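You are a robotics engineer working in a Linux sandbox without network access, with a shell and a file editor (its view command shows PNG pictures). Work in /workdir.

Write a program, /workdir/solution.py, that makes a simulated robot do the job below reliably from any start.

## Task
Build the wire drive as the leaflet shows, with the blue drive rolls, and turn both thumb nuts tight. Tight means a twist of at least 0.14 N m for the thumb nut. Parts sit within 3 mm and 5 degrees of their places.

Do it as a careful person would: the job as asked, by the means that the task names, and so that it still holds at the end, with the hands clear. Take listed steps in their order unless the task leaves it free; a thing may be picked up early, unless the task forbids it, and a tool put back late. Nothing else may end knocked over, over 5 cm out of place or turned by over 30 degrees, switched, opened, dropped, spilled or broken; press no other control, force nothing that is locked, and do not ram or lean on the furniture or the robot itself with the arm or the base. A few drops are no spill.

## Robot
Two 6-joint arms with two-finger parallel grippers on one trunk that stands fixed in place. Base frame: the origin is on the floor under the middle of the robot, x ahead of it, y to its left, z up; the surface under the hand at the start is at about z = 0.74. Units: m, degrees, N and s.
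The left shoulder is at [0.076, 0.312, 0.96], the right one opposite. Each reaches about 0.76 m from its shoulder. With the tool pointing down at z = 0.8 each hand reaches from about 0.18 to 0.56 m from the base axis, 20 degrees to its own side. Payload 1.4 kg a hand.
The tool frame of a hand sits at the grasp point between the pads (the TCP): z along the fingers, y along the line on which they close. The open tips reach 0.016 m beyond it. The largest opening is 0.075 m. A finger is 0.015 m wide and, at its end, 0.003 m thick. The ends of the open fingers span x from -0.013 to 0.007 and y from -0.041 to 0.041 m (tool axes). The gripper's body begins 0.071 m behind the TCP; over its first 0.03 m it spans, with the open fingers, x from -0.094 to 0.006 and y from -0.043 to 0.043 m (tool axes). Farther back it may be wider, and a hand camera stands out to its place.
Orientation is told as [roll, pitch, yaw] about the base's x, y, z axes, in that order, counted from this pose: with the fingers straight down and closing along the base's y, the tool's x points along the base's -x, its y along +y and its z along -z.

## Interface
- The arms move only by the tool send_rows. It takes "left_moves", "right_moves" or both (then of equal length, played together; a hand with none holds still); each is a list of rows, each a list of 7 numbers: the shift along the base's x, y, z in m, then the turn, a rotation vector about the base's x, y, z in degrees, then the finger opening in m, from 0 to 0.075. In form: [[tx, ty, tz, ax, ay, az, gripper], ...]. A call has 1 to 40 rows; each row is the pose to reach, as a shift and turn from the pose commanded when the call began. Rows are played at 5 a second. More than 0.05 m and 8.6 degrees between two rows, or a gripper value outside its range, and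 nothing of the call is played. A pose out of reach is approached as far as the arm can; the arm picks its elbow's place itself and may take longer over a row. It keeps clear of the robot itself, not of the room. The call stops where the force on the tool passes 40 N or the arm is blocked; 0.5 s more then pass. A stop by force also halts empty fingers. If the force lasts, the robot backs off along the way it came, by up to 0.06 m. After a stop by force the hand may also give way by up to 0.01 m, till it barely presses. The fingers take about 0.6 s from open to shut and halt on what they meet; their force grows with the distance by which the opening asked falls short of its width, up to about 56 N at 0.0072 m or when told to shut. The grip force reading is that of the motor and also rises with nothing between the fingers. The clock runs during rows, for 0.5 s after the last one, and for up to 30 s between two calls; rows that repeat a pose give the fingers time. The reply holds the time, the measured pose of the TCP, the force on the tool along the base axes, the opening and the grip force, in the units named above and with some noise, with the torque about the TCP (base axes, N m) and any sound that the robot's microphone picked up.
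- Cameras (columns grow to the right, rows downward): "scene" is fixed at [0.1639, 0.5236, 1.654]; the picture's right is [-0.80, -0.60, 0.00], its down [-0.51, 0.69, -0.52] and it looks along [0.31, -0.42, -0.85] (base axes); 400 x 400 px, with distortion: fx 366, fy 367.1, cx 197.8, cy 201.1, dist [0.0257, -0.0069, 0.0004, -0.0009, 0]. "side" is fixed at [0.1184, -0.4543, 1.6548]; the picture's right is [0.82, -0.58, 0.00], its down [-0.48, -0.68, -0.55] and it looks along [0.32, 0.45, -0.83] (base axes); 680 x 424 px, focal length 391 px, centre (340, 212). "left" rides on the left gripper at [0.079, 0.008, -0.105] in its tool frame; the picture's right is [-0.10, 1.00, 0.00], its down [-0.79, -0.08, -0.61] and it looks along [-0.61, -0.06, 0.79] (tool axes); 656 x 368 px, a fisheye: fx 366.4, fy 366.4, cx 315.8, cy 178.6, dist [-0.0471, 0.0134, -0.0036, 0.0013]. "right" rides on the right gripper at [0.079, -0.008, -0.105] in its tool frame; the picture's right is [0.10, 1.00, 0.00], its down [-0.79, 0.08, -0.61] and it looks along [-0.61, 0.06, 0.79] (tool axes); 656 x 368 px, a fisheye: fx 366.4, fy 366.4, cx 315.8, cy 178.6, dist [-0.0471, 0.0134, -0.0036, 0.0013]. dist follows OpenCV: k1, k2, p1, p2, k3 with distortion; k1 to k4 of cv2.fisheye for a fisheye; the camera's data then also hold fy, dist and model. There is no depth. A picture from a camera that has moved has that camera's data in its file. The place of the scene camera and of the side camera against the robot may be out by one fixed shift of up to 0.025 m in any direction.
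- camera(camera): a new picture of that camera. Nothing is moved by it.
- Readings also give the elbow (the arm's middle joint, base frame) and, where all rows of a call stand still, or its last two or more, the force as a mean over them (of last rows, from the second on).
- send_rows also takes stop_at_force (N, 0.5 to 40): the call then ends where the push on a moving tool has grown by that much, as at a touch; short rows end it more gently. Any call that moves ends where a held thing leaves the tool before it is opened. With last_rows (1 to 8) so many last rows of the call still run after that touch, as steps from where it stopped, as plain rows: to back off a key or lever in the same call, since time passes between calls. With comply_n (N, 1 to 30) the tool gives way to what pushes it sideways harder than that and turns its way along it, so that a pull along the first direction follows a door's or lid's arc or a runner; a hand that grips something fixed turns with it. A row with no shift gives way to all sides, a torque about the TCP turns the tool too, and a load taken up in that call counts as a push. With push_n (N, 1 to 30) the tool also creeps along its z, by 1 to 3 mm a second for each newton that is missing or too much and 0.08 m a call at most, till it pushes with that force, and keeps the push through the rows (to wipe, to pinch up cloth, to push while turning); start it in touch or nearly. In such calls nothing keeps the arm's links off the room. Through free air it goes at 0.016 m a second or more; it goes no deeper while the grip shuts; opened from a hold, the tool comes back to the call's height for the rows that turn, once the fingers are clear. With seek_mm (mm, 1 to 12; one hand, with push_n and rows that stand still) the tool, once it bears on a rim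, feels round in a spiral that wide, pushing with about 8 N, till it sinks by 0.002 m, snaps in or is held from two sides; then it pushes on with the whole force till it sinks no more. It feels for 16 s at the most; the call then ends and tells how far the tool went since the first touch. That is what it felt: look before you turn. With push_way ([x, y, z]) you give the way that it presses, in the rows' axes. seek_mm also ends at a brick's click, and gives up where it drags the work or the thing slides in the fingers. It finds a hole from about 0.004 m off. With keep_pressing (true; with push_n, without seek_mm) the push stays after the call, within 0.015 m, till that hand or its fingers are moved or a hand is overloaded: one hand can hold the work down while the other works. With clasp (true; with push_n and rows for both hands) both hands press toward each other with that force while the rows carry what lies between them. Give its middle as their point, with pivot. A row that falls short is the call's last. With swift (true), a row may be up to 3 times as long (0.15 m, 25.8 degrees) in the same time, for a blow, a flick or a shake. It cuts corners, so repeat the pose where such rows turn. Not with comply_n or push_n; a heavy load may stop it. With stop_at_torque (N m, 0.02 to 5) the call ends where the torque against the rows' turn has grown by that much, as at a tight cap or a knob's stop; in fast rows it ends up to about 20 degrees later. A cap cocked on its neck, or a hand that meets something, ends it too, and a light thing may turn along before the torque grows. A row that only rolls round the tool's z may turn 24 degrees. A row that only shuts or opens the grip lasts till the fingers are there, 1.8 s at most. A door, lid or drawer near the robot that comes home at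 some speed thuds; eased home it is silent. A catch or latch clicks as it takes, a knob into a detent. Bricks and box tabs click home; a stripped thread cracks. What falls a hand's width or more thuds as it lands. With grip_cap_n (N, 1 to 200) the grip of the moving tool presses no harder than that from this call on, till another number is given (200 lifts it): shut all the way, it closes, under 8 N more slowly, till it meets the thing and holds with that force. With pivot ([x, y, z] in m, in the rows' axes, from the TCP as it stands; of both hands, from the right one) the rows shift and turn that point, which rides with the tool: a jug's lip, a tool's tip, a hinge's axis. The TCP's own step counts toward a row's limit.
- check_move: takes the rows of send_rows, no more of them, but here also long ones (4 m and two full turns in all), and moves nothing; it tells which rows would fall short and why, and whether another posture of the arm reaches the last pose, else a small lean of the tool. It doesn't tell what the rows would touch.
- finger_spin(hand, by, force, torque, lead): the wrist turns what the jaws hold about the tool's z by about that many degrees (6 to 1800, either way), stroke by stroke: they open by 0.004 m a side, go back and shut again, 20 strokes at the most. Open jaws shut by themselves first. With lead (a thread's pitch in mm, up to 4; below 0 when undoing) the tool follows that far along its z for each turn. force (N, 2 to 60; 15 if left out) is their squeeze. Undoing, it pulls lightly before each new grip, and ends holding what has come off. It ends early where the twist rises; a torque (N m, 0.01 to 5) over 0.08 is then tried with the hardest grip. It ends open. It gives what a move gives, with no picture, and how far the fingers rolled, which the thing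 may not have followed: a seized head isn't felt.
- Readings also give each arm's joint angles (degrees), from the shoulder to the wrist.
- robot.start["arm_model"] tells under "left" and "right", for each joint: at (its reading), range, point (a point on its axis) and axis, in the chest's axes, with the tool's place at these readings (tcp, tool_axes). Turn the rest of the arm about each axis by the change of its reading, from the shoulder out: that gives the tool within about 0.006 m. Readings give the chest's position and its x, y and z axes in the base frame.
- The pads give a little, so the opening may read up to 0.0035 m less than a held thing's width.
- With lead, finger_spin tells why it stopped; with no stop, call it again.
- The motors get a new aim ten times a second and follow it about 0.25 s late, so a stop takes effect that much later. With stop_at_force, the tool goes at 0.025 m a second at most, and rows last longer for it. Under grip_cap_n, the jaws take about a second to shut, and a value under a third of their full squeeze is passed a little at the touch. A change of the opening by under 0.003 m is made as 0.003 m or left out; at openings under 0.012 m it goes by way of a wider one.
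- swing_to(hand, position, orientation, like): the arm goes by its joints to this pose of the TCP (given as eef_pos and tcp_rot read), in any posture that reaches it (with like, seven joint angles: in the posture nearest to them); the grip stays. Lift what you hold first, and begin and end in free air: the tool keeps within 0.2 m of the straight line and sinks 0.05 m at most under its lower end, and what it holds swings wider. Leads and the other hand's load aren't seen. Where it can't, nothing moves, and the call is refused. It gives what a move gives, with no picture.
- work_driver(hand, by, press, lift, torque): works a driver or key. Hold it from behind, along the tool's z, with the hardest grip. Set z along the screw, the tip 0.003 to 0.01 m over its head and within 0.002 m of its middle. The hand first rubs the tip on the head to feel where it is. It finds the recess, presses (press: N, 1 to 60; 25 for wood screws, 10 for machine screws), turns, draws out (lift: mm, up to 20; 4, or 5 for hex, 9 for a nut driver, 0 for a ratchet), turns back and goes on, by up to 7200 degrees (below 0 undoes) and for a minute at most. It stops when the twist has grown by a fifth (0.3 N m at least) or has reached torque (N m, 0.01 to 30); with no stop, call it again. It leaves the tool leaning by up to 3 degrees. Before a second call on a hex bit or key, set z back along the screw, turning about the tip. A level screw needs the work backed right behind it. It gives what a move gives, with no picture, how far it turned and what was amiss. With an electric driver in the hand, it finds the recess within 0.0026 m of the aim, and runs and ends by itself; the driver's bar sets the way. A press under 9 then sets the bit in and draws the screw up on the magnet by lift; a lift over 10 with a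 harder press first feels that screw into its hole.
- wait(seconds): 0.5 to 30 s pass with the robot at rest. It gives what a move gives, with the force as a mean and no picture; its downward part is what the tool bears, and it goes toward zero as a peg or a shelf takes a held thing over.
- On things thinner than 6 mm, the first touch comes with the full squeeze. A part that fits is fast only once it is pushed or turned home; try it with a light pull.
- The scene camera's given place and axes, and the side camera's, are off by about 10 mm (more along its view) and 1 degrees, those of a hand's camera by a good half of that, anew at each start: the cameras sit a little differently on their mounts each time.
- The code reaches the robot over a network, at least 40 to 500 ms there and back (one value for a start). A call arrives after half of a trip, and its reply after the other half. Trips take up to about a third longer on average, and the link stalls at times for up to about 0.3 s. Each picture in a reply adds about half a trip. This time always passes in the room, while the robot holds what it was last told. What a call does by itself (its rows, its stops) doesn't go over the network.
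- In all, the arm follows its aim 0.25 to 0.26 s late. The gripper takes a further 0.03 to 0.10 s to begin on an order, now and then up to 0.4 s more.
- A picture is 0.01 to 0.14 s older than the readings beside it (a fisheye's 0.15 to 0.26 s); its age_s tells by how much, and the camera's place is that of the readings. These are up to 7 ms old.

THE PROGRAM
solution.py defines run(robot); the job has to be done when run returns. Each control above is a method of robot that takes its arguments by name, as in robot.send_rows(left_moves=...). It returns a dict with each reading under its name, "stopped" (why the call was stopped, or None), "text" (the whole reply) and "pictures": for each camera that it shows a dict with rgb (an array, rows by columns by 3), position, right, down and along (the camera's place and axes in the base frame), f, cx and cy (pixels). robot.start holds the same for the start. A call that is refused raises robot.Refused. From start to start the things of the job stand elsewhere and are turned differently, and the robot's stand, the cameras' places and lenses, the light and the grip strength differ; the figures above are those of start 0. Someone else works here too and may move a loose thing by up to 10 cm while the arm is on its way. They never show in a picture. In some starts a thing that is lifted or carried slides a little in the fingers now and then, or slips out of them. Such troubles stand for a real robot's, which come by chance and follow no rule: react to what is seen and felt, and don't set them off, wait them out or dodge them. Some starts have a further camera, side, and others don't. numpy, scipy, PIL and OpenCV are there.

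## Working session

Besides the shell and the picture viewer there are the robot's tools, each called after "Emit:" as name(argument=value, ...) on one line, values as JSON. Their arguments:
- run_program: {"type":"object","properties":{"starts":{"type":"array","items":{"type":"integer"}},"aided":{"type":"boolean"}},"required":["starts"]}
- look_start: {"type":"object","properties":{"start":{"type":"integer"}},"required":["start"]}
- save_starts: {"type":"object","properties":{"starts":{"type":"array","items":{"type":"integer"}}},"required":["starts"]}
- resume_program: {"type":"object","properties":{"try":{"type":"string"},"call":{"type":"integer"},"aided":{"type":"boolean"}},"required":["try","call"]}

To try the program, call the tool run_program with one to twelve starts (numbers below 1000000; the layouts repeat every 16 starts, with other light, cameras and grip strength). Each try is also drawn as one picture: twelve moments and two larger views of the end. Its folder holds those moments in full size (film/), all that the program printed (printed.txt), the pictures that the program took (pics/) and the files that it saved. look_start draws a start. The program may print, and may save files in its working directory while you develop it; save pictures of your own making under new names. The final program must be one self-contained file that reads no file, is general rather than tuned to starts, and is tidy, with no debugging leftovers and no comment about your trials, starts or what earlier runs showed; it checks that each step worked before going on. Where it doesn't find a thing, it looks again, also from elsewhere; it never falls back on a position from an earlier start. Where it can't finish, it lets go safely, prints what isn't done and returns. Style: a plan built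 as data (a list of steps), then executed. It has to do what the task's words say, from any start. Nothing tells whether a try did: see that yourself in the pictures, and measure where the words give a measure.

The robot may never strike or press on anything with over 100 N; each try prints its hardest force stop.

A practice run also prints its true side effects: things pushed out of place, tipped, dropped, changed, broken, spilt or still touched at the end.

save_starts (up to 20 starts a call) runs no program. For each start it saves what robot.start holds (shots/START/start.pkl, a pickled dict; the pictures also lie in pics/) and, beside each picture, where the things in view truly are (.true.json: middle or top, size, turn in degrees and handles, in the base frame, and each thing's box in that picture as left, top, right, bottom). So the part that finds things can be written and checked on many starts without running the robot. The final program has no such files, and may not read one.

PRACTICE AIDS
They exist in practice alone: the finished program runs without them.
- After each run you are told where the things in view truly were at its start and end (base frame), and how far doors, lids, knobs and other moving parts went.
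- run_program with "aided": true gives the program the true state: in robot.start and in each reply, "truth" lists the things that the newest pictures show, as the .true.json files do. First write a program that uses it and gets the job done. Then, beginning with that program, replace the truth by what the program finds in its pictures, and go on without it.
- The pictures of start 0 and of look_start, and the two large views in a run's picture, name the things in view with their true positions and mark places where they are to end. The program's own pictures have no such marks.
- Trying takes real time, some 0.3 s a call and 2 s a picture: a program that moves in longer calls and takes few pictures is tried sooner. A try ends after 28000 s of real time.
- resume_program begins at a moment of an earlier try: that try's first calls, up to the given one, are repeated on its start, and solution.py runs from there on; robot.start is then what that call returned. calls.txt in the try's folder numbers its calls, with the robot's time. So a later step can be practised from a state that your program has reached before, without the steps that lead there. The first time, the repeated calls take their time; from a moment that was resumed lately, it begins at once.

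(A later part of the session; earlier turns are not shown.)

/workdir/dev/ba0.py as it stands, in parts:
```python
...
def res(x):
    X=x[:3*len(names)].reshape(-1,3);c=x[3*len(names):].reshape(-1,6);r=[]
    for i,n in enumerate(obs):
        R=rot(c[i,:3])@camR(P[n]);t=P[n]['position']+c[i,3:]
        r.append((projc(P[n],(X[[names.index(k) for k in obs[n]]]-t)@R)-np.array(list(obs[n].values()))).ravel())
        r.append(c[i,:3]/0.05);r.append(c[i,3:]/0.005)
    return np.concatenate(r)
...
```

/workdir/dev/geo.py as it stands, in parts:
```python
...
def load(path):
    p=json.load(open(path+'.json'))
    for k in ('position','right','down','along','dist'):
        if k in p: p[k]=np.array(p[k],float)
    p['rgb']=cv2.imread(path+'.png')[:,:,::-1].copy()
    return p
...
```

View /workdir/v/a.png

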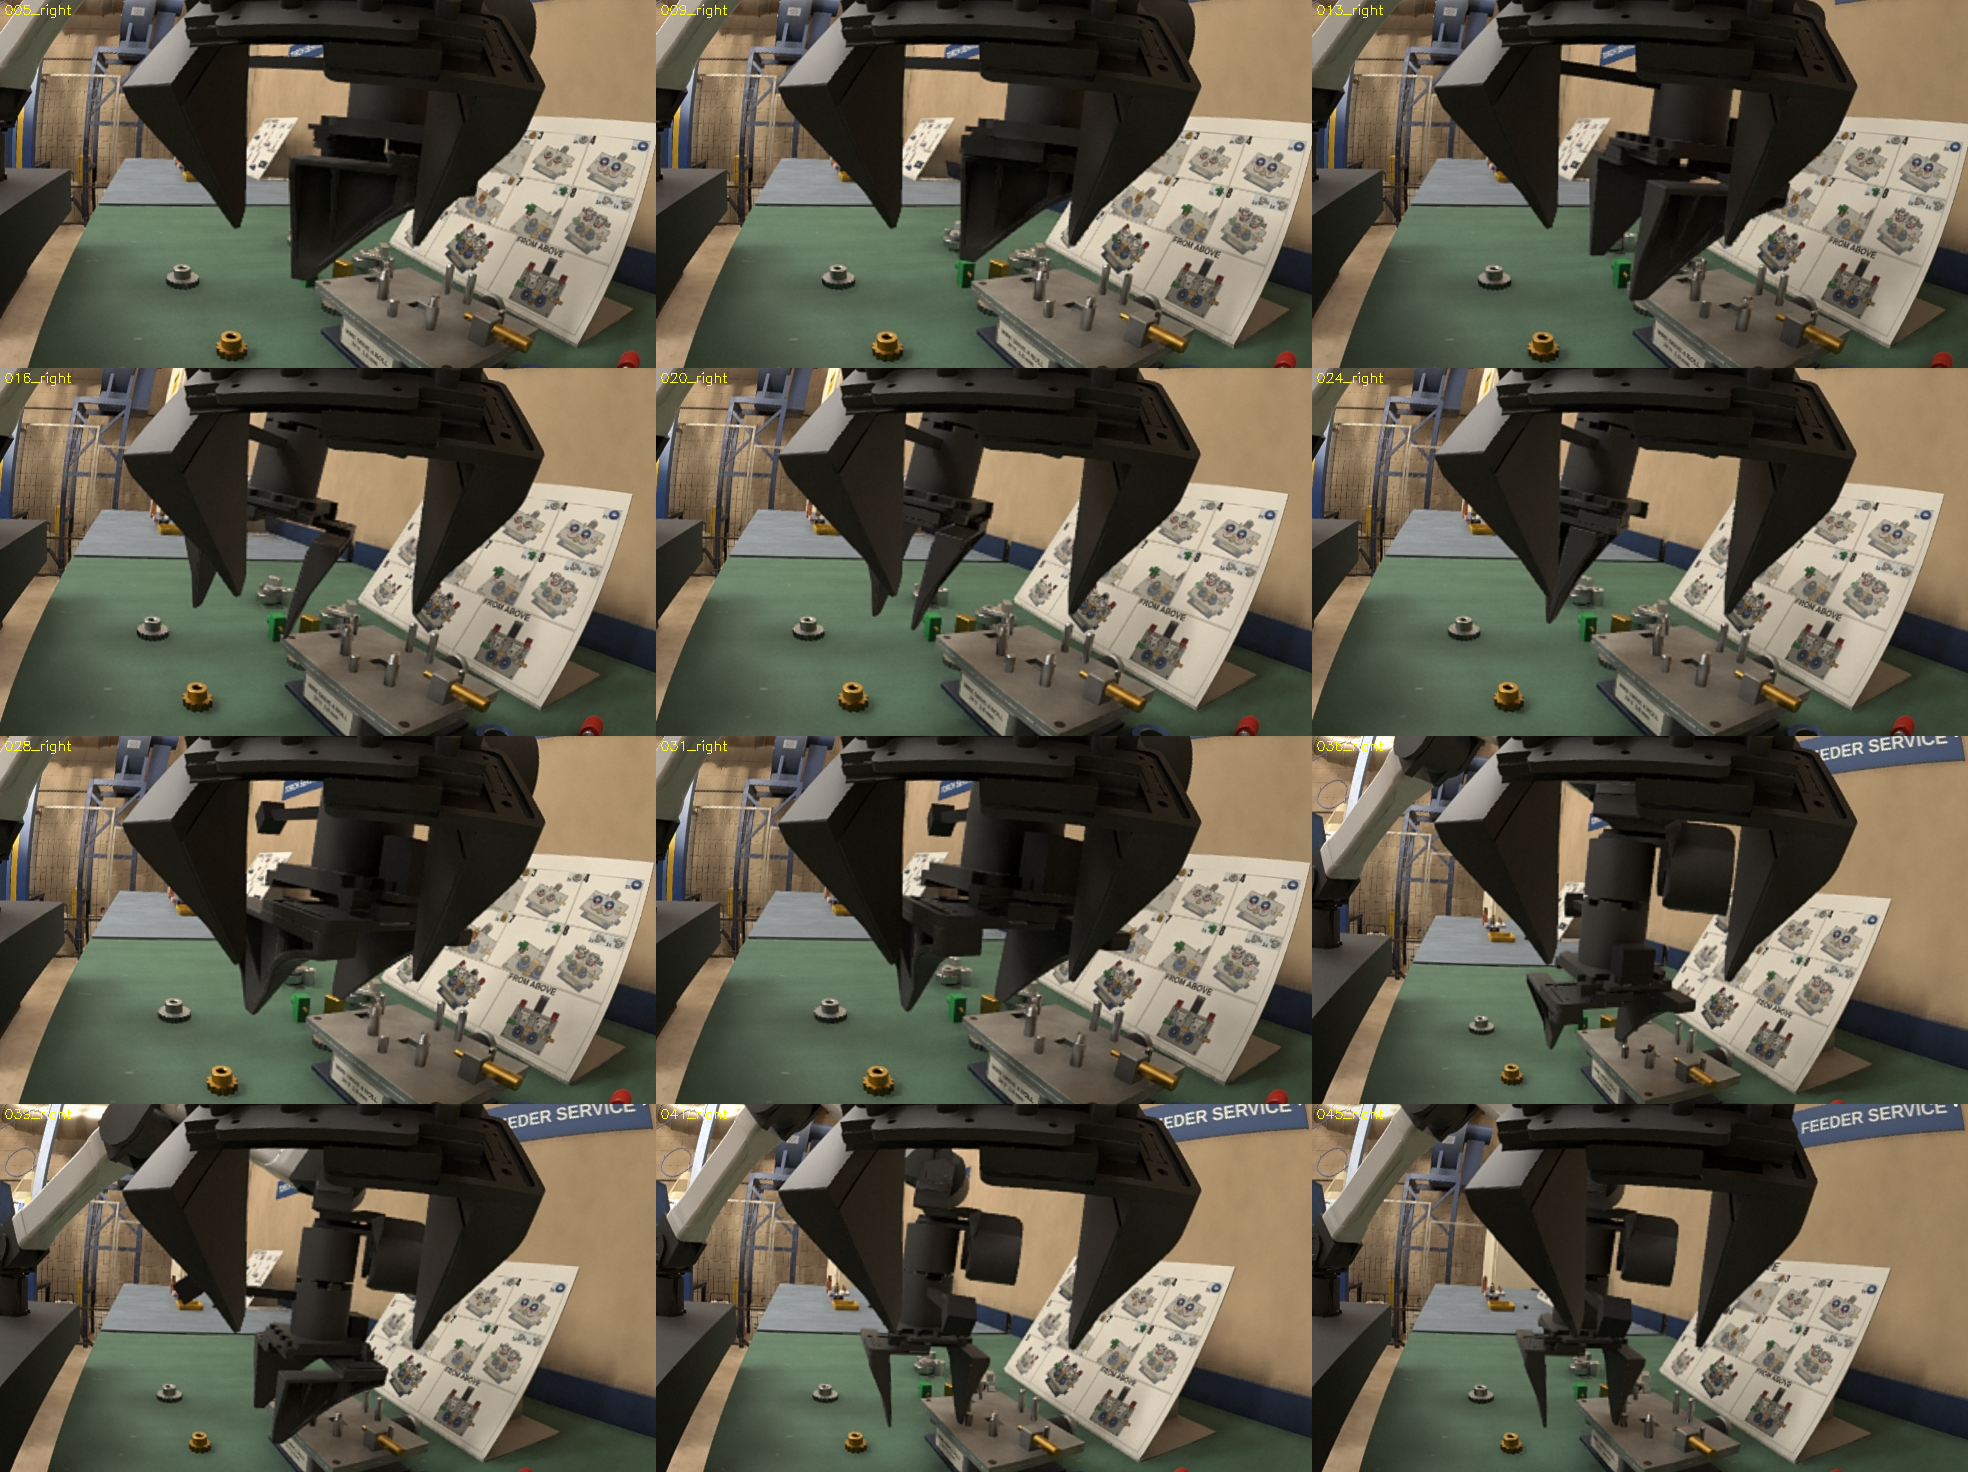

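```bash
mkdir -p /workdir/src; cd /workdir; cat > src/a_math.py <<'E'
import math

import cv2
import numpy as np
from scipy.spatial import ConvexHull


# ---------------------------------------------------------------- poses (4 x 4, millimetres)

DOWN = np.diag([-1.0, 1.0, -1.0, 1.0])
inv = np.linalg.inv
norm = np.linalg.norm


def unit(v):
    return np.asarray(v, float) / norm(v)


def wrap(degrees, period=360.0):
    return (degrees + period / 2) % period - period / 2


def rot(vector):
    return cv2.Rodrigues(np.asarray(vector, float).reshape(3, 1))[0]


def rotvec(matrix):
    r = matrix[:3, :3]
    v = np.array([r[2, 1] - r[1, 2], r[0, 2] - r[2, 0], r[1, 0] - r[0, 1]]) / 2
    sine, cosine = norm(v), (np.trace(r) - 1) / 2
    if sine < 1e-9:
        return v if cosine > 0 else cv2.Rodrigues(np.ascontiguousarray(r))[0].ravel()
    return v * math.atan2(sine, cosine) / sine


def pose(place=(0, 0, 0), axes=None):
    t = np.eye(4)
    t[:3, 3] = place
    if axes is not None:
        t[:3, :3] = axes[:3, :3]
    return t


def shift(x=0.0, y=0.0, z=0.0):
    return pose((x, y, z))


def turn(axis, degrees):
    return pose(axes=rot(np.eye(3)["xyz".index(axis)] * math.radians(degrees)))


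def twist(v):
    """The pose for a shift v[:3] and a rotation vector v[3:]."""
    return pose(v[:3], rot(v[3:]))


def untwist(t):
    return np.r_[t[:3, 3], rotvec(t)]


def apply(t, points):
    return np.asarray(points, float) @ t[:3, :3].T + t[:3, 3]


def heading(t):
    return math.degrees(math.atan2(t[1, 0] - t[0, 1], t[0, 0] + t[1, 1]))


def lean(t):
    return math.degrees(math.acos(min(1.0, max(-1.0, t[2, 2]))))


def angle(t):
    return math.degrees(norm(rotvec(t)))


def upright(t):
    return pose(t[:3, 3], turn("z", heading(t)))


def between(a, b, share):
    return pose(a[:3, 3] + share * (b[:3, 3] - a[:3, 3]),
                rot(share * rotvec(b @ inv(a))) @ a[:3, :3])


def cross(a, b):
    return a[..., [1, 2, 0]] * b[..., [2, 0, 1]] - a[..., [2, 0, 1]] * b[..., [1, 2, 0]]
E
cat > src/b_shape.py <<'E'


# ---------------------------------------------------------------- shapes made of simple solids

ALONG = {"z": np.eye(4), "x": turn("y", 90), "y": turn("x", -90)}


class Shape:
    """Cylinders and convex blocks, with the edges that a camera can see on them."""

    def __init__(self, step=1.5):
        self.step = step
        self.curves, self.barrels, self.cylinders, self.blocks, self.skin = [], [], [], [], []
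        self.points = self.tangents = self.planes = None

    def line(self, a, b):
        a, b = np.asarray(a, float), np.asarray(b, float)
        n = max(2, round(norm(b - a) / self.step + 0.013))
        share = (np.arange(n)[:, None] + 0.5) / n
        self.curves.append((a + share * (b - a), np.tile(unit(b - a), (n, 1))))

    def loop(self, corners):
        for a, b in zip(corners, np.roll(corners, 1, axis=0)):
            self.line(a, b)

    def ring(self, centre, radius, axis="z"):
        n = max(12, round(2 * math.pi * radius / self.step))
        a = np.arange(n) * 2 * math.pi / n
        frame = pose(centre, ALONG[axis])
        self.curves.append((apply(frame, np.c_[radius * np.cos(a), radius * np.sin(a), 0 * a]),
                            np.c_[-np.sin(a), np.cos(a), 0 * a] @ frame[:3, :3].T))

    def cylinder(self, foot, radius, length, axis="z", rims=(0, 1), sides=True):
        frame = pose(foot, ALONG[axis])
        self.cylinders.append((frame, radius, length))
        for end in rims:
            self.ring(apply(frame, (0, 0, end * length)), radius, axis)
        if sides:
            self.barrels.append((frame, radius, length))
        a, h = np.meshgrid(np.linspace(0, 2 * math.pi, max(8, int(radius * 2.5)), endpoint=False),
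                           np.linspace(0, length, max(2, int(length / 3) + 1)))
        rim = np.c_[radius * np.cos(a).ravel(), radius * np.sin(a).ravel(), h.ravel()]
        self.skin += [apply(frame, rim * (k, k, 1)) for k in (1, 0.5)]

    def block(self, corners):
        corners = np.asarray(corners, float)
        planes = np.unique(ConvexHull(corners).equations.round(5), axis=0)
        self.blocks.append((planes, corners))

    def prism(self, outline, low, high, rims=(0, 1), sides=True):
        levels = [np.c_[outline, np.full(len(outline), float(z))] for z in (low, high)]
        self.block(np.vstack(levels))
        for end in rims:
            self.loop(levels[end])
        for a, b in zip(*levels) if sides else ():
            self.line(a, b)
        for level in levels:
            for a, b in zip(level, np.roll(level, 1, axis=0)):
                self.skin.append(np.linspace(a, b, max(2, int(norm(b - a) / 3))))

    def box(self, xs, ys, zs, **options):
        self.prism(rectangle(xs, ys), *zs, **options)

    def done(self):
        self.points, self.tangents = (np.vstack(c) for c in zip(*self.curves))
        self.skin = np.vstack(self.skin) if self.skin else self.points
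        everything = np.vstack([self.points, self.skin] + [c for _, c in self.blocks])
        self.centre = (everything.min(0) + everything.max(0)) / 2
        self.radius = norm(everything - self.centre, axis=1).max()
        return self

    def edges(self, eye):
        """Points and tangents of the fixed edges and of the barrels' outlines as seen from eye."""
        points, tangents = [self.points], [self.tangents]
        for frame, radius, length in self.barrels:
            e = (eye - frame[:3, 3]) @ frame[:3, :3]
            spread = math.acos(min(1.0, radius / max(math.hypot(e[0], e[1]), 1e-6)))
            n = max(2, round(length / self.step + 0.013))
            for a in math.atan2(e[1], e[0]) + np.array([-spread, spread]):
                foot = apply(frame, (radius * math.cos(a), radius * math.sin(a), 0))
                points.append(foot + np.outer((np.arange(n) + 0.5) * length / n, frame[:3, 2]))
                tangents.append(np.tile(frame[:3, 2], (n, 1)))
        return np.vstack(points), np.vstack(tangents)

    def hides(self, eye, points, grow=-0.15):
        """Which of the points lie behind a solid, seen from eye."""
        way = points - eye
        reach = norm(way, axis=1)
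        way = way / reach[:, None]
        along = way @ (self.centre - eye)
        near = (norm(self.centre - eye) ** 2 - along ** 2 < (self.radius + 3) ** 2) & (along - self.radius < reach)
        hidden = np.zeros(len(points), bool)
        if not near.any():
            return hidden
        way, reach = way[near], reach[near] - 0.3
        hit = np.zeros(len(way), bool)
        for frame, radius, length in self.cylinders:
            e, d = (eye - frame[:3, 3]) @ frame[:3, :3], way @ frame[:3, :3] + 1e-9
            a, b = d[:, 0] ** 2 + d[:, 1] ** 2, d[:, 0] * e[0] + d[:, 1] * e[1]
            square = b * b - a * (e[0] ** 2 + e[1] ** 2 - (radius + grow) ** 2)
            root = np.sqrt(np.maximum(square, 0))
            low, high = (-grow - e[2]) / d[:, 2], (length + grow - e[2]) / d[:, 2]
            enter = np.maximum(np.maximum((-b - root) / a, np.minimum(low, high)), 0)
            hit |= enter < np.minimum(np.minimum((root - b) / a, np.maximum(low, high)), reach)
        for planes, _ in self.blocks:
            slope = way @ planes[:, :3].T + 1e-9
            meets = (grow - planes[:, :3] @ eye - planes[:, 3]) / slope
            enter = np.where(slope < 0, meets, 0).max(1)
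            hit |= enter < np.minimum(np.where(slope > 0, meets, 1e9).min(1), reach)
        hidden[near] = hit
        return hidden

    def distance(self, points):
        """About how far each point lies outside the solids (below 0 inside)."""
        least = np.full(len(points), 1e3)
        for frame, radius, length in self.cylinders:
            p = (points - frame[:3, 3]) @ frame[:3, :3]
            out, over = np.hypot(p[:, 0], p[:, 1]) - radius, np.abs(p[:, 2] - length / 2) - length / 2
            least = np.minimum(least, np.where((out > 0) & (over > 0), np.hypot(out, over), np.maximum(out, over)))
        for planes, _ in self.blocks:
            least = np.minimum(least, (points @ planes[:, :3].T + planes[:, 3]).max(1))
        return least


def rectangle(xs, ys):
    return np.array([(xs[0], ys[0]), (xs[1], ys[0]), (xs[1], ys[1]), (xs[0], ys[1])], float)
E
cat > src/d_view.py <<'E'


# ---------------------------------------------------------------- pictures and fitting shapes to them

class View:
    """One picture with its lens; frame is the camera's pose in the base frame."""

    def __init__(self, picture):
        self.rgb = np.asarray(picture["rgb"])[:, :, :3]
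        self.size = np.array(self.rgb.shape[1::-1])
        self.focal = np.array([picture["f"], picture.get("fy") or picture["f"]], float)
        self.middle = np.array([picture["cx"], picture["cy"]], float) - 0.5
        self.fisheye = picture.get("model") == "fisheye"
        given = picture.get("dist")
        self.dist = np.zeros(5) if given is None else np.asarray(given, float)
        u, _, v = np.linalg.svd(np.array([picture[k] for k in ("right", "down", "along")], float).T)
        self.given = pose(np.asarray(picture["position"], float) * 1000, u @ v)
        self.frame = self.given
        self.covers = []
        self._tensor = self._maps = None

    def pixels(self, points):
        """Pixels of points given in the camera's own frame."""
        d = self.dist
        if self.fisheye:
            r = np.hypot(points[..., 0], points[..., 1]) + 1e-9
            t = np.arctan2(r, points[..., 2])
            s = t * t
            flat = points[..., :2] * (t * (1 + s * (d[0] + s * (d[1] + s * (d[2] + s * d[3])))) / r)[..., None]
        else:
            flat = points[..., :2] / np.maximum(points[..., 2:], 1e-6)
            s = np.minimum((flat ** 2).sum(-1, keepdims=True), 2.0)
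            flat = flat * (1 + s * (d[0] + s * (d[1] + s * d[4])))
        return flat * self.focal + self.middle

    def project(self, points):
        return self.pixels(apply(inv(self.frame), points))

    def rays(self, pixels):
        """Directions in the base frame."""
        d = self.dist
        flat = (np.asarray(pixels, float) - self.middle) / self.focal
        bent = norm(flat, axis=-1, keepdims=True) + 1e-9
        t = bent
        for _ in range(6):
            s = t * t
            t = bent / (1 + s * (d[0] + s * (d[1] + s * (d[2] + s * d[3] if self.fisheye else d[4]))))
        t = t if self.fisheye else np.arctan(t)
        return np.concatenate([flat / bent * np.sin(t), np.cos(t)], -1) @ self.frame[:3, :3].T

    def on_level(self, pixels, z):
        way = self.rays(pixels)
        return self.frame[:3, 3] + way * (z - self.frame[2, 3]) / np.minimum(way[..., 2:], -1e-3)

    def inside(self, pixels, margin=2):
        return np.all((pixels >= margin) & (pixels <= self.size - 1 - margin), axis=-1)

    @property
    def tensor(self):
        """Squared colour gradients (xx, xy, yy) at twice the picture's size, in units of a faint edge."""
        if self._tensor is None:
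            colour = self.rgb.astype(np.float32) * np.float32(110 / np.clip(np.median(self.rgb[..., 1]), 50, 160))
            colour = cv2.transform(colour, np.float32([[0.4, 0.4, 0.2], [0.6, -0.6, 0], [0.3, 0.3, -0.6]]))
            colour = cv2.GaussianBlur(cv2.resize(colour, None, fx=2, fy=2, interpolation=cv2.INTER_CUBIC), (0, 0), 1.0)
            gx, gy = (cv2.Scharr(colour, cv2.CV_32F, *order, scale=1 / 16) for order in ((1, 0), (0, 1)))
            add = np.ones((1, 3), np.float32)
            tensor = cv2.merge([cv2.transform(a * b, add) for a, b in ((gx, gx), (gx, gy), (gy, gy))])
            grain = math.sqrt(np.percentile(tensor[::7, ::7, 0] + tensor[::7, ::7, 2], 35))
            self._tensor = tensor / np.float32((2.0 + 1.5 * grain) ** 2)
        return self._tensor

    def strength(self, pixels, normals):
        """Gradient across the normals, and how purely it runs that way; pixels is (n, m, 2)."""
        t = cv2.remap(self.tensor, (pixels * 2 + 0.5).astype(np.float32), None, cv2.INTER_LINEAR)
        x, y = normals[:, :1], normals[:, 1:]
        across = np.maximum(t[..., 0] * x * x + 2 * t[..., 1] * x * y + t[..., 2] * y * y, 0)
        return np.sqrt(across), across / (t[..., 0] + t[..., 2] + 1e-6)

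    def candidates(self, pixels, normals, reach):
        """Offsets along the normals of the edges within reach, and their weights."""
        offsets = np.arange(-reach - 0.5, reach + 0.6, 0.5)
        s, pure = self.strength(pixels[:, None] + offsets[None, :, None] * normals[:, None], normals)
        a, b, c = s[:, :-2], s[:, 1:-1], s[:, 2:]
        peak = (b > a) & (b >= c)
        fine = 0.25 * (c - a) / np.maximum(2 * b - a - c, 1e-6)
        return offsets[1:-1] + np.where(peak, fine, 0), peak * pure[:, 1:-1] ** 5 * b * b / (1 + b * b)

    @property
    def maps(self):
        """Thinned and blurred edges for each of eight directions, at half size."""
        if self._maps is None:
            t = cv2.resize(self.tensor, tuple(map(int, self.size)), interpolation=cv2.INTER_AREA)
            total = t[..., 0] + t[..., 2] + 1e-6
            self._maps = []
            for a in np.arange(8) * math.pi / 8:
                x, y = math.cos(a), math.sin(a)
                across = t[..., 0] * x * x + 2 * t[..., 1] * x * y + t[..., 2] * y * y
                pure = (across / total) ** 2
                edge = cv2.dilate(pure ** 2 * pure * across / (3 + across), np.ones((2, 2), np.uint8), anchor=(0, 0))[::2, ::2]
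                self._maps.append(cv2.GaussianBlur(edge, (0, 0), 0.9) - 0.7 * cv2.GaussianBlur(edge, (0, 0), 4))
            self._maps = np.array(self._maps)
        return self._maps


def outline(view, shape, place, others=()):
    """The shape's visible edge points: in its own frame, their pixels, the normals there, and pixels per mm."""
    to_camera = inv(view.frame) @ place
    eye = inv(to_camera)[:3, 3]
    points, tangents = shape.edges(eye)
    seen = apply(to_camera, points)
    keep = (seen[:, 2] > 5) & view.inside(view.pixels(seen), 3)
    points, tangents = points[keep], tangents[keep]
    keep = ~shape.hides(eye, points)
    for group, grow in ((others, 0.4), (view.covers, 1.2)):
        for other, where in group:
            if keep.any():
                change = inv(where) @ place
                keep[keep] = ~other.hides(apply(change, eye), apply(change, points[keep]), grow)
    points, tangents = points[keep], tangents[keep]
    seen = apply(to_camera, points)
    pixels = view.pixels(seen)
    way = view.pixels(seen + 0.1 * tangents @ to_camera[:3, :3].T) - pixels
    length = norm(way, axis=1) + 1e-9
    return points, pixels, np.c_[-way[:, 1], way[:, 0]] / length[:, None], length * 10


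def evidence(view, shape, place, others, sigma):
    """Normal equations for a small move of the shape in its own frame; its matched and its whole edge length."""
    points, pixels, normals, scale = outline(view, shape, place, others)
    if len(points) < 4:
        return np.zeros((6, 6)), np.zeros(6), 0.0, 0.0
    offsets, weights = view.candidates(pixels, normals, math.ceil(2.5 * sigma))
    weights = weights * np.exp(-offsets ** 2 / (2 * sigma ** 2))
    total = weights.sum(1)
    miss = (weights * offsets).sum(1) / (total + 1e-9)
    length = np.minimum(scale * shape.step, 5.0)
    trust = total / (total + 0.15) * length / (12 * sigma ** 2)
    to_camera = inv(view.frame) @ place
    seen = apply(to_camera, points)
    slope = np.stack([((view.pixels(seen + 0.01 * to_camera[:3, k]) - pixels) * normals).sum(1) for k in range(3)], 1) * 100
    rows = np.hstack([slope, cross(points, slope)])
    return (rows.T * trust) @ rows, rows.T @ (trust * miss), (weights.max(1) * length).sum(), length.sum()


class Fit:
    def __init__(self, place, score, length, information):
        self.place, self.score, self.length, self.information = place, score, length, information


def belief(shifts, turns):
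    """Information for standard deviations along (mm) and about (degrees) a shape's own axes."""
    return np.diag(np.r_[np.broadcast_to(shifts, 3), np.radians(np.broadcast_to(turns, 3))] ** -2.0)


def fit(views, shape, start, prior, others=(), expected=None, sigmas=(3, 2, 1.4, 1, 0.8, 0.8)):
    """Moves the shape from start until its edges lie on those of the pictures."""
    place, expected = start, start if expected is None else expected
    for sigma in sigmas:
        for _ in range(2):
            left, right, matched, length = map(sum, zip(*(evidence(v, shape, place, others, sigma) for v in views)))
            step = np.linalg.solve(left + prior, right - prior @ untwist(inv(expected) @ place))
            place = place @ twist(step)
            if step @ left @ step < 0.05:
                break
    return Fit(place, matched / max(length, 1e-6), length, left)


def best_slides(view, shape, place, others, reach, count=3):
    """The slides of the shape's picture, within reach pixels, at which its edges match best."""
    _, pixels, normals, scale = outline(view, shape, place, others)
    if len(pixels) < 8:
        return []
    pick = slice(None, None, max(1, len(pixels) // 300))
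    pixels, normals, scale = pixels[pick], normals[pick], np.minimum(scale[pick] * shape.step, 5.0)
    r = int(reach / 2) + 1
    maps = np.pad(view.maps, ((0, 0), (r, r + 1), (r, r + 1)))
    way = np.round(np.arctan2(normals[:, 1], normals[:, 0]) * 8 / math.pi).astype(int) % 8
    total = np.zeros((2 * r + 1, 2 * r + 1), np.float32)
    for k, (u, v), weight in zip(way, np.round((pixels - 0.5) / 2).astype(int), scale / scale.sum()):
        total += maps[k, v:v + 2 * r + 1, u:u + 2 * r + 1] * np.float32(weight)
    rows, columns = np.nonzero(total >= cv2.dilate(total, np.ones((5, 5), np.uint8)))
    order = np.argsort(-total[rows, columns])[:count]
    middle = pixels.mean(0)
    return [(total[rows[i], columns[i]], middle, middle + 2.0 * np.array([columns[i] - r, rows[i] - r])) for i in order]


def swung(view, place, old, new):
    """The place turned about the camera so that what showed at pixel old shows at pixel new."""
    about = pose(view.frame[:3, 3])
    return about @ pose(axes=rot(cross(view.rays(old), view.rays(new)))) @ inv(about) @ place
E
cat > dev/lib.py <<'E'
import glob,os,json,sys,pickle,time
_src=sorted(glob.glob('/workdir/src/*.py'))
for _f in _src: exec(compile(open(_f).read(),_f,'exec'))
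np.set_printoptions(precision=2,suppress=True,linewidth=170)
def loadpic(path):
    p=json.load(open(path+'.json'));p['rgb']=cv2.imread(path+'.png')[:,:,::-1].copy();return p
def loadview(path): return View(loadpic(path))
def draw(view,items,scale=2,crop=None,flip=True,gain=1.0):
    im=cv2.resize(np.clip(view.rgb[:,:,::-1]*gain,0,255).astype('uint8'),None,fx=scale,fy=scale,interpolation=cv2.INTER_CUBIC)
    cols=[(0,255,255),(255,0,255),(255,255,0),(0,0,255),(0,255,0)];allp=[]
    for i,(s,T) in enumerate(items):
        _,px,_,_=outline(view,s,T,[x for j,x in enumerate(items) if j!=i]);allp.append(px)
        for u,v in (px+0.5)*scale-0.5: 
            im[int(round(v)),int(round(u))]=cols[i%5]
            if scale>2: im[int(round(v)):int(round(v))+2,int(round(u)):int(round(u))+2]=cols[i%5]
    if crop:
        c=view.project(apply(items[0][1],items[0][0].centre))*scale;w,h=crop[0]*scale,crop[1]*scale
        im=cv2.getRectSubPix(im,(int(w),int(h)),(float(round(c[0]))+0.5,float(round(c[1]))+0.5))
    return im[::-1,::-1].copy() if flip and view.fisheye else im
def mont(path,ims,cols,labels=None):
    ims=[i.copy() for i in ims]
    if labels:
        for i,l in zip(ims,labels): cv2.putText(i,str(l),(3,13),0,0.45,(255,255,255),1)
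    h=max(i.shape[0] for i in ims);w=max(i.shape[1] for i in ims)
    ims=[np.pad(i,((0,h-i.shape[0]),(0,w-i.shape[1]),(0,0))) for i in ims]
    while len(ims)%cols: ims.append(np.zeros_like(ims[0]))
    cv2.imwrite(path,np.vstack([np.hstack(ims[i:i+cols]) for i in range(0,len(ims),cols)]))
def calibrate(make,P,free,obs,sigmas=(1.5,1,1,0.8,0.8),prior=None,poseprior=None):
    """obs: list of [view,place,others]; each has its own 6-dof pose. Fits the free dimension parameters."""
    P=dict(P);P0=dict(P)
    for sigma in sigmas:
        S=make(P);Sd=[make({**P,k:P[k]+1e-3}) for k in free];n=len(free)
        H=np.eye(n)/9.0;g=-np.array([P[k]-P0[k] for k in free])/9.0;keep=[]
        for k,w in (prior or {}).items(): i=free.index(k);H[i,i]+=w;g[i]-=w*(P[k]-P0[k])
        for o in obs:
            vs,T,others=o[:3];vs=vs if isinstance(vs,list) else [vs]
            A=np.zeros((6+n,6+n));b=np.zeros(6+n)
            for v in vs:
                pts,px,nr,sc=outline(v,S,T,others)
                if len(pts)<4: continue
                C=inv(v.frame)@T;eye=inv(C)[:3,3];allp,_=S.edges(eye)
                d={tuple(p):i for i,p in enumerate(allp)};idx=[d[tuple(p)] for p in pts]
                off,w=v.candidates(px,nr,math.ceil(2.5*sigma));w=w*np.exp(-off**2/2/sigma**2);tot=w.sum(1);miss=(w*off).sum(1)/(tot+1e-9)
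                tr=tot/(tot+0.15)*np.minimum(sc*S.step,5)/(12*sigma**2);seen=apply(C,pts)
                sl=np.stack([((v.pixels(seen+0.01*C[:3,k])-px)*nr).sum(1) for k in range(3)],1)*100
                cols=[]
                for s in Sd:
                    e=s.edges(eye)[0]
                    cols.append(((e[idx]-pts)*sl).sum(1)*1e3 if len(e)==len(allp) else np.zeros(len(pts)))
                J=np.hstack([sl,cross(pts,sl),np.array(cols).T]);A+=(J.T*tr)@J;b+=J.T@(tr*miss)
            A[:6,:6]+=belief(20,10) if poseprior is None else poseprior
            K=np.linalg.solve(A[:6,:6],np.c_[A[:6,6:],b[:6]]);H+=A[6:,6:]-A[6:,:6]@K[:,:n];g+=b[6:]-A[6:,:6]@K[:,n];keep.append(K)
        d=np.linalg.solve(H,g)
        for k,x in zip(free,d): P[k]+=x
        for o,K in zip(obs,keep): o[1]=o[1]@twist(K[:,n]-K[:,:n]@d)
    print(', '.join(f'{k}={P[k]:.2f}({s:.2f})' for k,s in zip(free,np.sqrt(np.diag(inv(H))))))
    return P
E
cat > dev/m_plate.py <<'E'
import sys; sys.path.insert(0,'/workdir/dev')
from lib import *
P=dict(w=85,yb=60,yf=-60,th=10,sx=77,sy=-52,sr=3.5,ax=13.5,ay=42,ah=29,ar=4,gx=30,gy=-22,gh=26,gr=5,gs=19,gt=4,my=-35,mh=14,mr=4,tx=68,ty=16,tH=21,tr=3,
 pw=12.5,p0=-10,p1=5,ix0=-75,ix1=-57,i0=-11,i1=5,ox0=57,ox1=73,o0=-11,o1=5,oh=24,wy=-2.5,wz=15,or1=5,oe1=110,or0=2.5,oe0=45)
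def make(P):
    g=type('o',(),P);s=Shape(2.0)
    s.box((-g.w,g.w),(g.yf,g.yb),(-g.th,0))
    for k in (-1,1):
        s.ring((k*g.sx,g.sy,0),g.sr)
        s.cylinder((k*g.ax,g.ay,0),g.ar,g.ah)
        s.cylinder((k*g.gx,g.gy,0),g.gr,g.gs);s.cylinder((k*g.gx,g.gy,g.gs),g.gt,g.gh-g.gs,rims=(1,))
        s.cylinder((k*g.tx,g.ty,0),g.tr,g.tH)
    s.cylinder((0,g.my,0),g.mr,g.mh)
    s.loop(np.c_[rectangle((-g.pw,g.pw),(g.p0,g.p1)),np.zeros(4)]);s.loop(np.c_[rectangle((g.ix0,g.ix1),(g.i0,g.i1)),np.zeros(4)])
    s.box((g.ox0,g.ox1),(g.o0,g.o1),(0,g.oh))
    s.cylinder((g.ox1,g.wy,g.wz),g.or1,g.oe1-g.ox1,'x');s.cylinder((g.oe0,g.wy,g.wz),g.or0,g.ox0-g.oe0,'x')
    return s.done()
def dark_cover(v):
    pass
if __name__=='__main__':
    S=make(P);obs=[]
    names=[f[:-4] for f in sorted(glob.glob('runs/005_start1/pics/*t.png'))]
    names=[n for n in names if 3<int(n.split('/')[-1][:3])<38 or 100<int(n.split('/')[-1][:3])<116]
    T0=shift(503,44.7,796.6)@turn('z',-89)
    for n in names:
        v=loadview(n);best=None
        for T1 in (T0,T0@turn('y',-3.5),T0@turn('y',3.5)):
          for sc,a,b in best_slides(v,S,T1,(),50):
            f=fit([v],S,swung(v,T1,a,b),belief(10,5),sigmas=(5,4,3,2,1.4,1,0.8))
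            if best is None or f.score>best.score: best=f
        print(n[-9:],round(best.score,2),best.place[:3,3],np.degrees(rotvec(best.place@inv(T0))));obs.append([v,best.place,()])
    pickle.dump([(n,o[1]) for n,o in zip(names,obs)],open('dev/plate0.pkl','wb'))
    mont('v/a.png',[draw(o[0],[(S,o[1])],2,(400,240)) for o in obs[::4]],2)
E
time python3 dev/m_plate.py
```

```text
/004_left 0.4 [501.88  41.33 792.78] [-1.51  2.25  0.47]
/006_left 0.44 [501.93  43.27 794.27] [-1.86  1.98  0.09]
/009_left 0.53 [499.5   45.76 796.18] [-2.29  1.23 -0.76]
/011_left 0.42 [501.53  42.47 790.97] [-2.57  1.   -0.56]
/014_left 0.39 [501.8   46.   788.84] [-1.86  1.   -0.44]
/016_left 0.37 [503.77  47.71 792.78] [-2.93 -1.09  0.02]
/019_left 0.4 [501.2   45.8  790.89] [-2.62 -0.5   0.21]
/021_left 0.41 [501.82  44.02 788.06] [-3.03  0.25  0.53]
/024_left 0.43 [503.83  42.61 794.5 ] [-2.29  1.87  0.19]
/026_left 0.49 [502.19  42.08 796.02] [-2.05  1.99 -0.07]
/029_left 0.42 [504.35  42.07 796.83] [-2.91  1.9  -0.75]
/031_left 0.41 [508.09  43.43 796.25] [-2.87  1.57 -0.53]
/034_left 0.41 [509.43  44.91 793.61] [-1.96  0.96 -0.15]
/036_left 0.37 [506.92  41.61 793.96] [-3.27  1.99 -0.65]
104_right 0.27 [502.61  57.41 787.66] [-0.04  2.74  0.12]
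107_right 0.35 [499.37  54.34 792.1 ] [ 0.86  0.92 -1.19]
109_right 0.42 [510.93  59.22 785.95] [ 1.6   2.71 -1.26]
111_right 0.38 [503.17  56.97 780.57] [ 1.81  1.92 -1.09]
114_right 0.42 [504.79  52.04 781.21] [ 1.41  0.16 -1.7 ]
real	0m15.454s
user	0m15.024s
sys	0m0.497s
```

View /workdir/v/a.png

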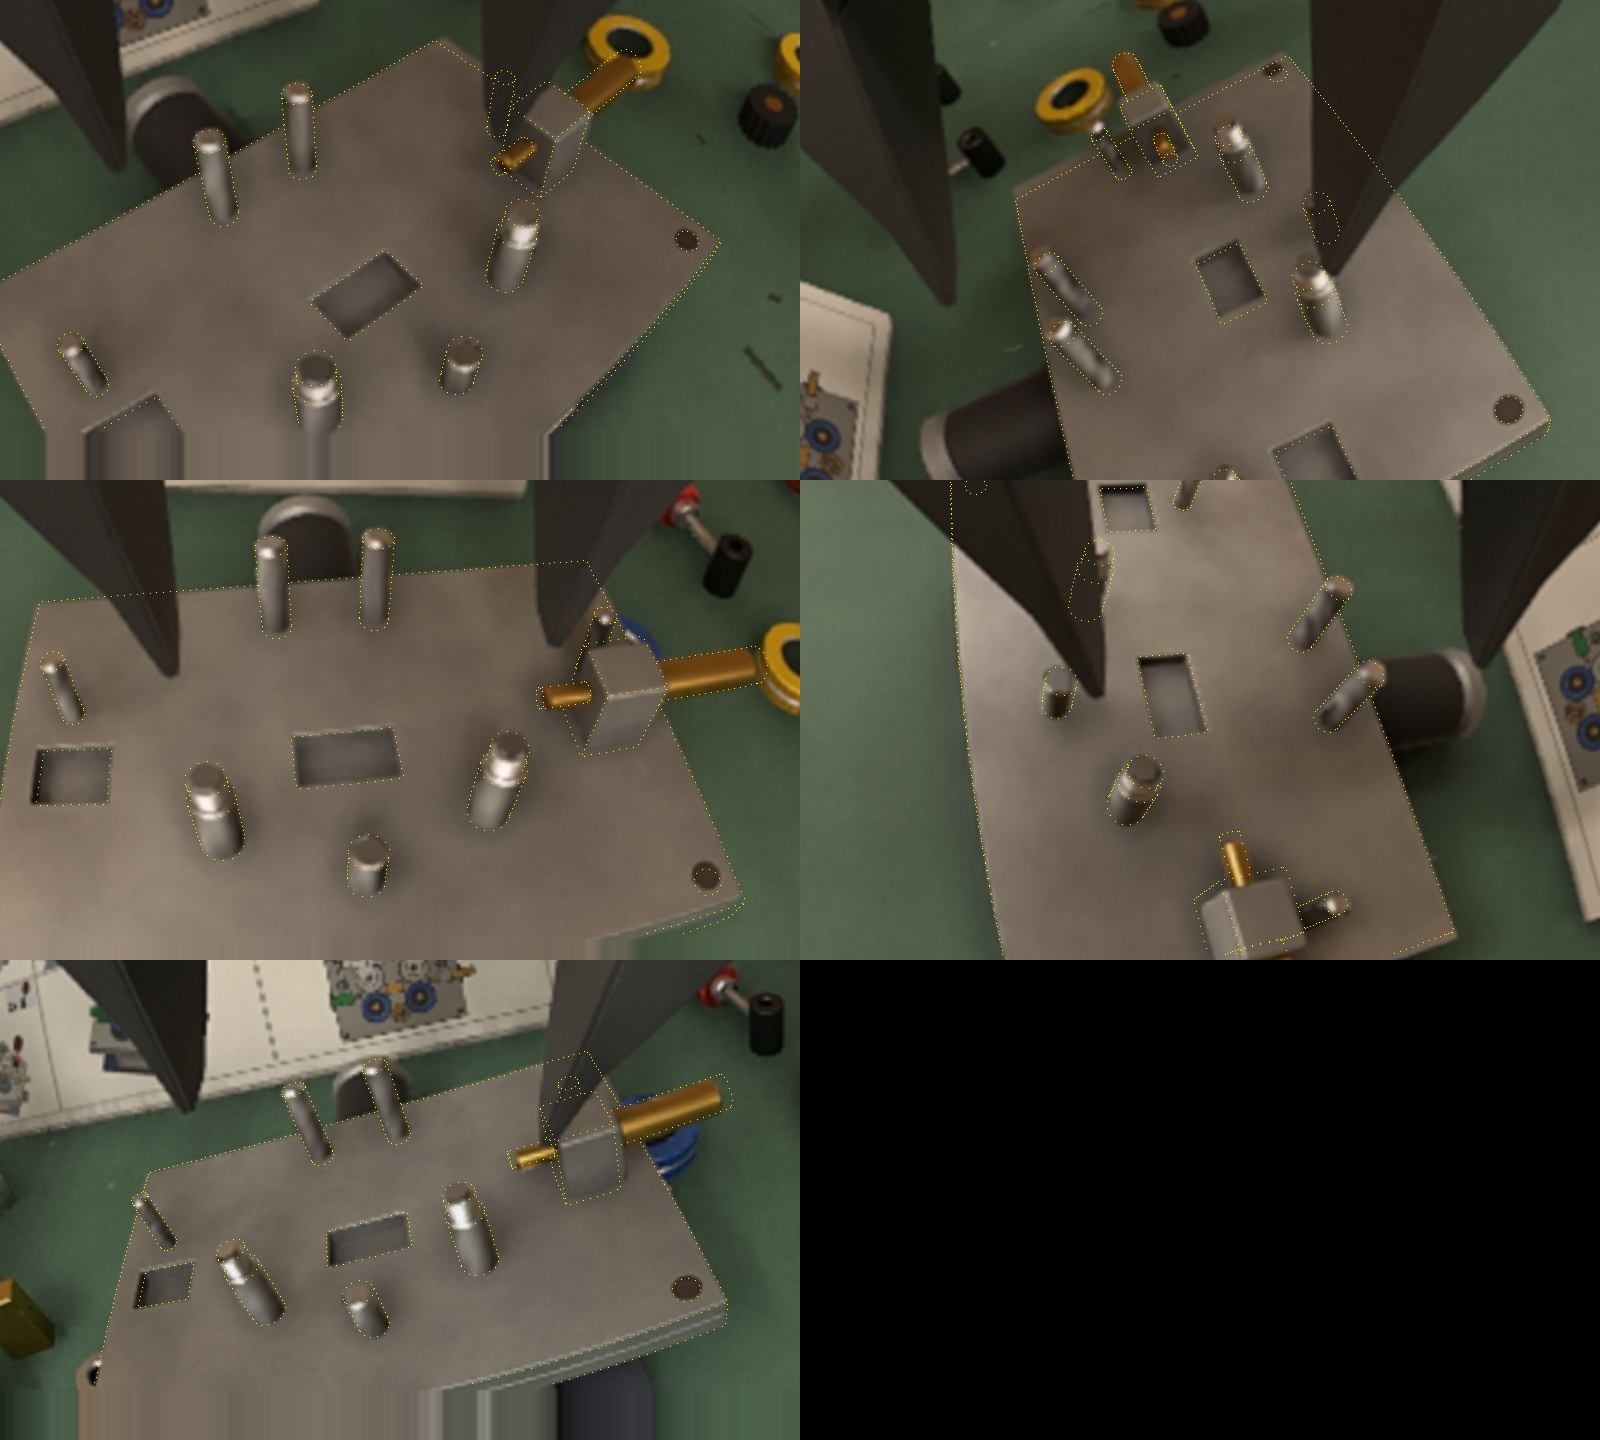

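```bash
cd /workdir; cat > /tmp/t.py <<'E'
import sys; sys.path.insert(0,'/workdir/dev')
from m_plate import *
obs=[[loadview(n),T,()] for n,T in pickle.load(open('dev/plate0.pkl','rb'))]
P.update(ox0=58,oe0=47,oe1=108,o0=-10,o1=4)
free=[k for k in P if k not in('w','yf')]
P=calibrate(make,P,free,obs,sigmas=(3,2.5,2,2,1.5,1.5,1,1,0.8,0.8,0.7))
S=make(P)
for dx,df in ((0,1),(0.5,1),(-0.5,1),(0,1.005),(0,0.995)):
    sc=[]
    for o in obs:
        v=o[0];m=v.middle;f=v.focal;v.middle=m+dx;v.focal=f*df;sc.append(fit([v],S,o[1],belief(10,5),sigmas=(1.4,1,.7,.7)).score);v.middle=m;v.focal=f
    print(dx,df,np.mean(sc).round(4))
pickle.dump((P,[(n,o[1]) for (n,_),o in zip(pickle.load(open('dev/plate0.pkl','rb')),obs)]),open('dev/plate1.pkl','wb'))
E
time python3 /tmp/t.py; ls runs/006_start1/pics/*.png | xargs -n1 basename | tr '\n' ' '
python3 - <<'E'
import cv2,numpy as np
ims=[]
for n in ('045_right','048_right','051_right','057_right'):
    import glob
    fs=sorted(glob.glob('/workdir/runs/006_start1/pics/*right.png'))
for f in (fs[11],fs[13]):
    im=cv2.imread(f)[100:,60:590].astype(float);im=(np.clip(im/130,0,1)**0.7*255).astype('uint8');im=cv2.resize(im,None,fx=3,fy=3,interpolation=cv2.INTER_CUBIC)
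    for u in range(100,590,50): cv2.putText(im,str(u),((u-60)*3,12),0,0.45,(0,0,255));im[:,(u-60)*3+1][::6]=(0,0,255)
    for v in range(150,368,50): cv2.putText(im,str(v),(0,(v-100)*3),0,0.45,(0,0,255));im[(v-100)*3+1][::6]=(0,0,255)
    ims.append(im);print(f)
cv2.imwrite('/workdir/v/a.png',np.vstack(ims))
E
```

```text
yb=56.02(0.08), th=10.90(0.07), sx=77.44(0.09), sy=-52.07(0.09), sr=3.74(0.06), ax=13.54(0.04), ay=40.75(0.07), ah=27.96(0.09), ar=3.80(0.03), gx=29.98(0.03), gy=-23.48(0.05), gh=27.31(0.09), gr=4.78(0.03), gs=19.43(0.11), gt=3.46(0.04), my=-36.37(0.06), mh=14.16(0.13), mr=3.80(0.04), tx=67.63(0.05), ty=14.59(0.07), tH=20.38(0.10), tr=2.80(0.03), pw=12.02(0.06), p0=-11.15(0.07), p1=3.01(0.08), ix0=-76.68(0.09), ix1=-56.66(0.09), i0=-12.15(0.09), i1=4.01(0.09), ox0=58.16(0.06), ox1=74.83(0.07), o0=-11.05(0.07), o1=3.42(0.09), oh=21.14(0.09), wy=-3.13(0.07), wz=14.18(0.10), or1=4.40(0.06), oe1=106.33(0.14), or0=1.90(0.06), oe0=46.53(0.11)
0 1 0.5595
0.5 1 0.5569
-0.5 1 0.5606
0 1.005 0.5587
0 0.995 0.5575
000_left.png 000_right.png 000_scene.png 000_side.png 005_right.png 007_left.png 009_right.png 010_left.png 013_right.png 014_left.png 016_right.png 018_left.png 020_right.png 021_left.png 024_right.png 025_left.png 028_right.png 029_left.png 031_right.png 032_left.png 036_right.png 039_right.png 041_right.png 043_side.png 045_right.png 048_right.png 050_right.png 053_right.png /workdir/runs/006_start1/pics/041_right.png
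/workdir/runs/006_start1/pics/048_right.png
real	0m13.422s
user	0m21.620s
sys	0m0.436s
```

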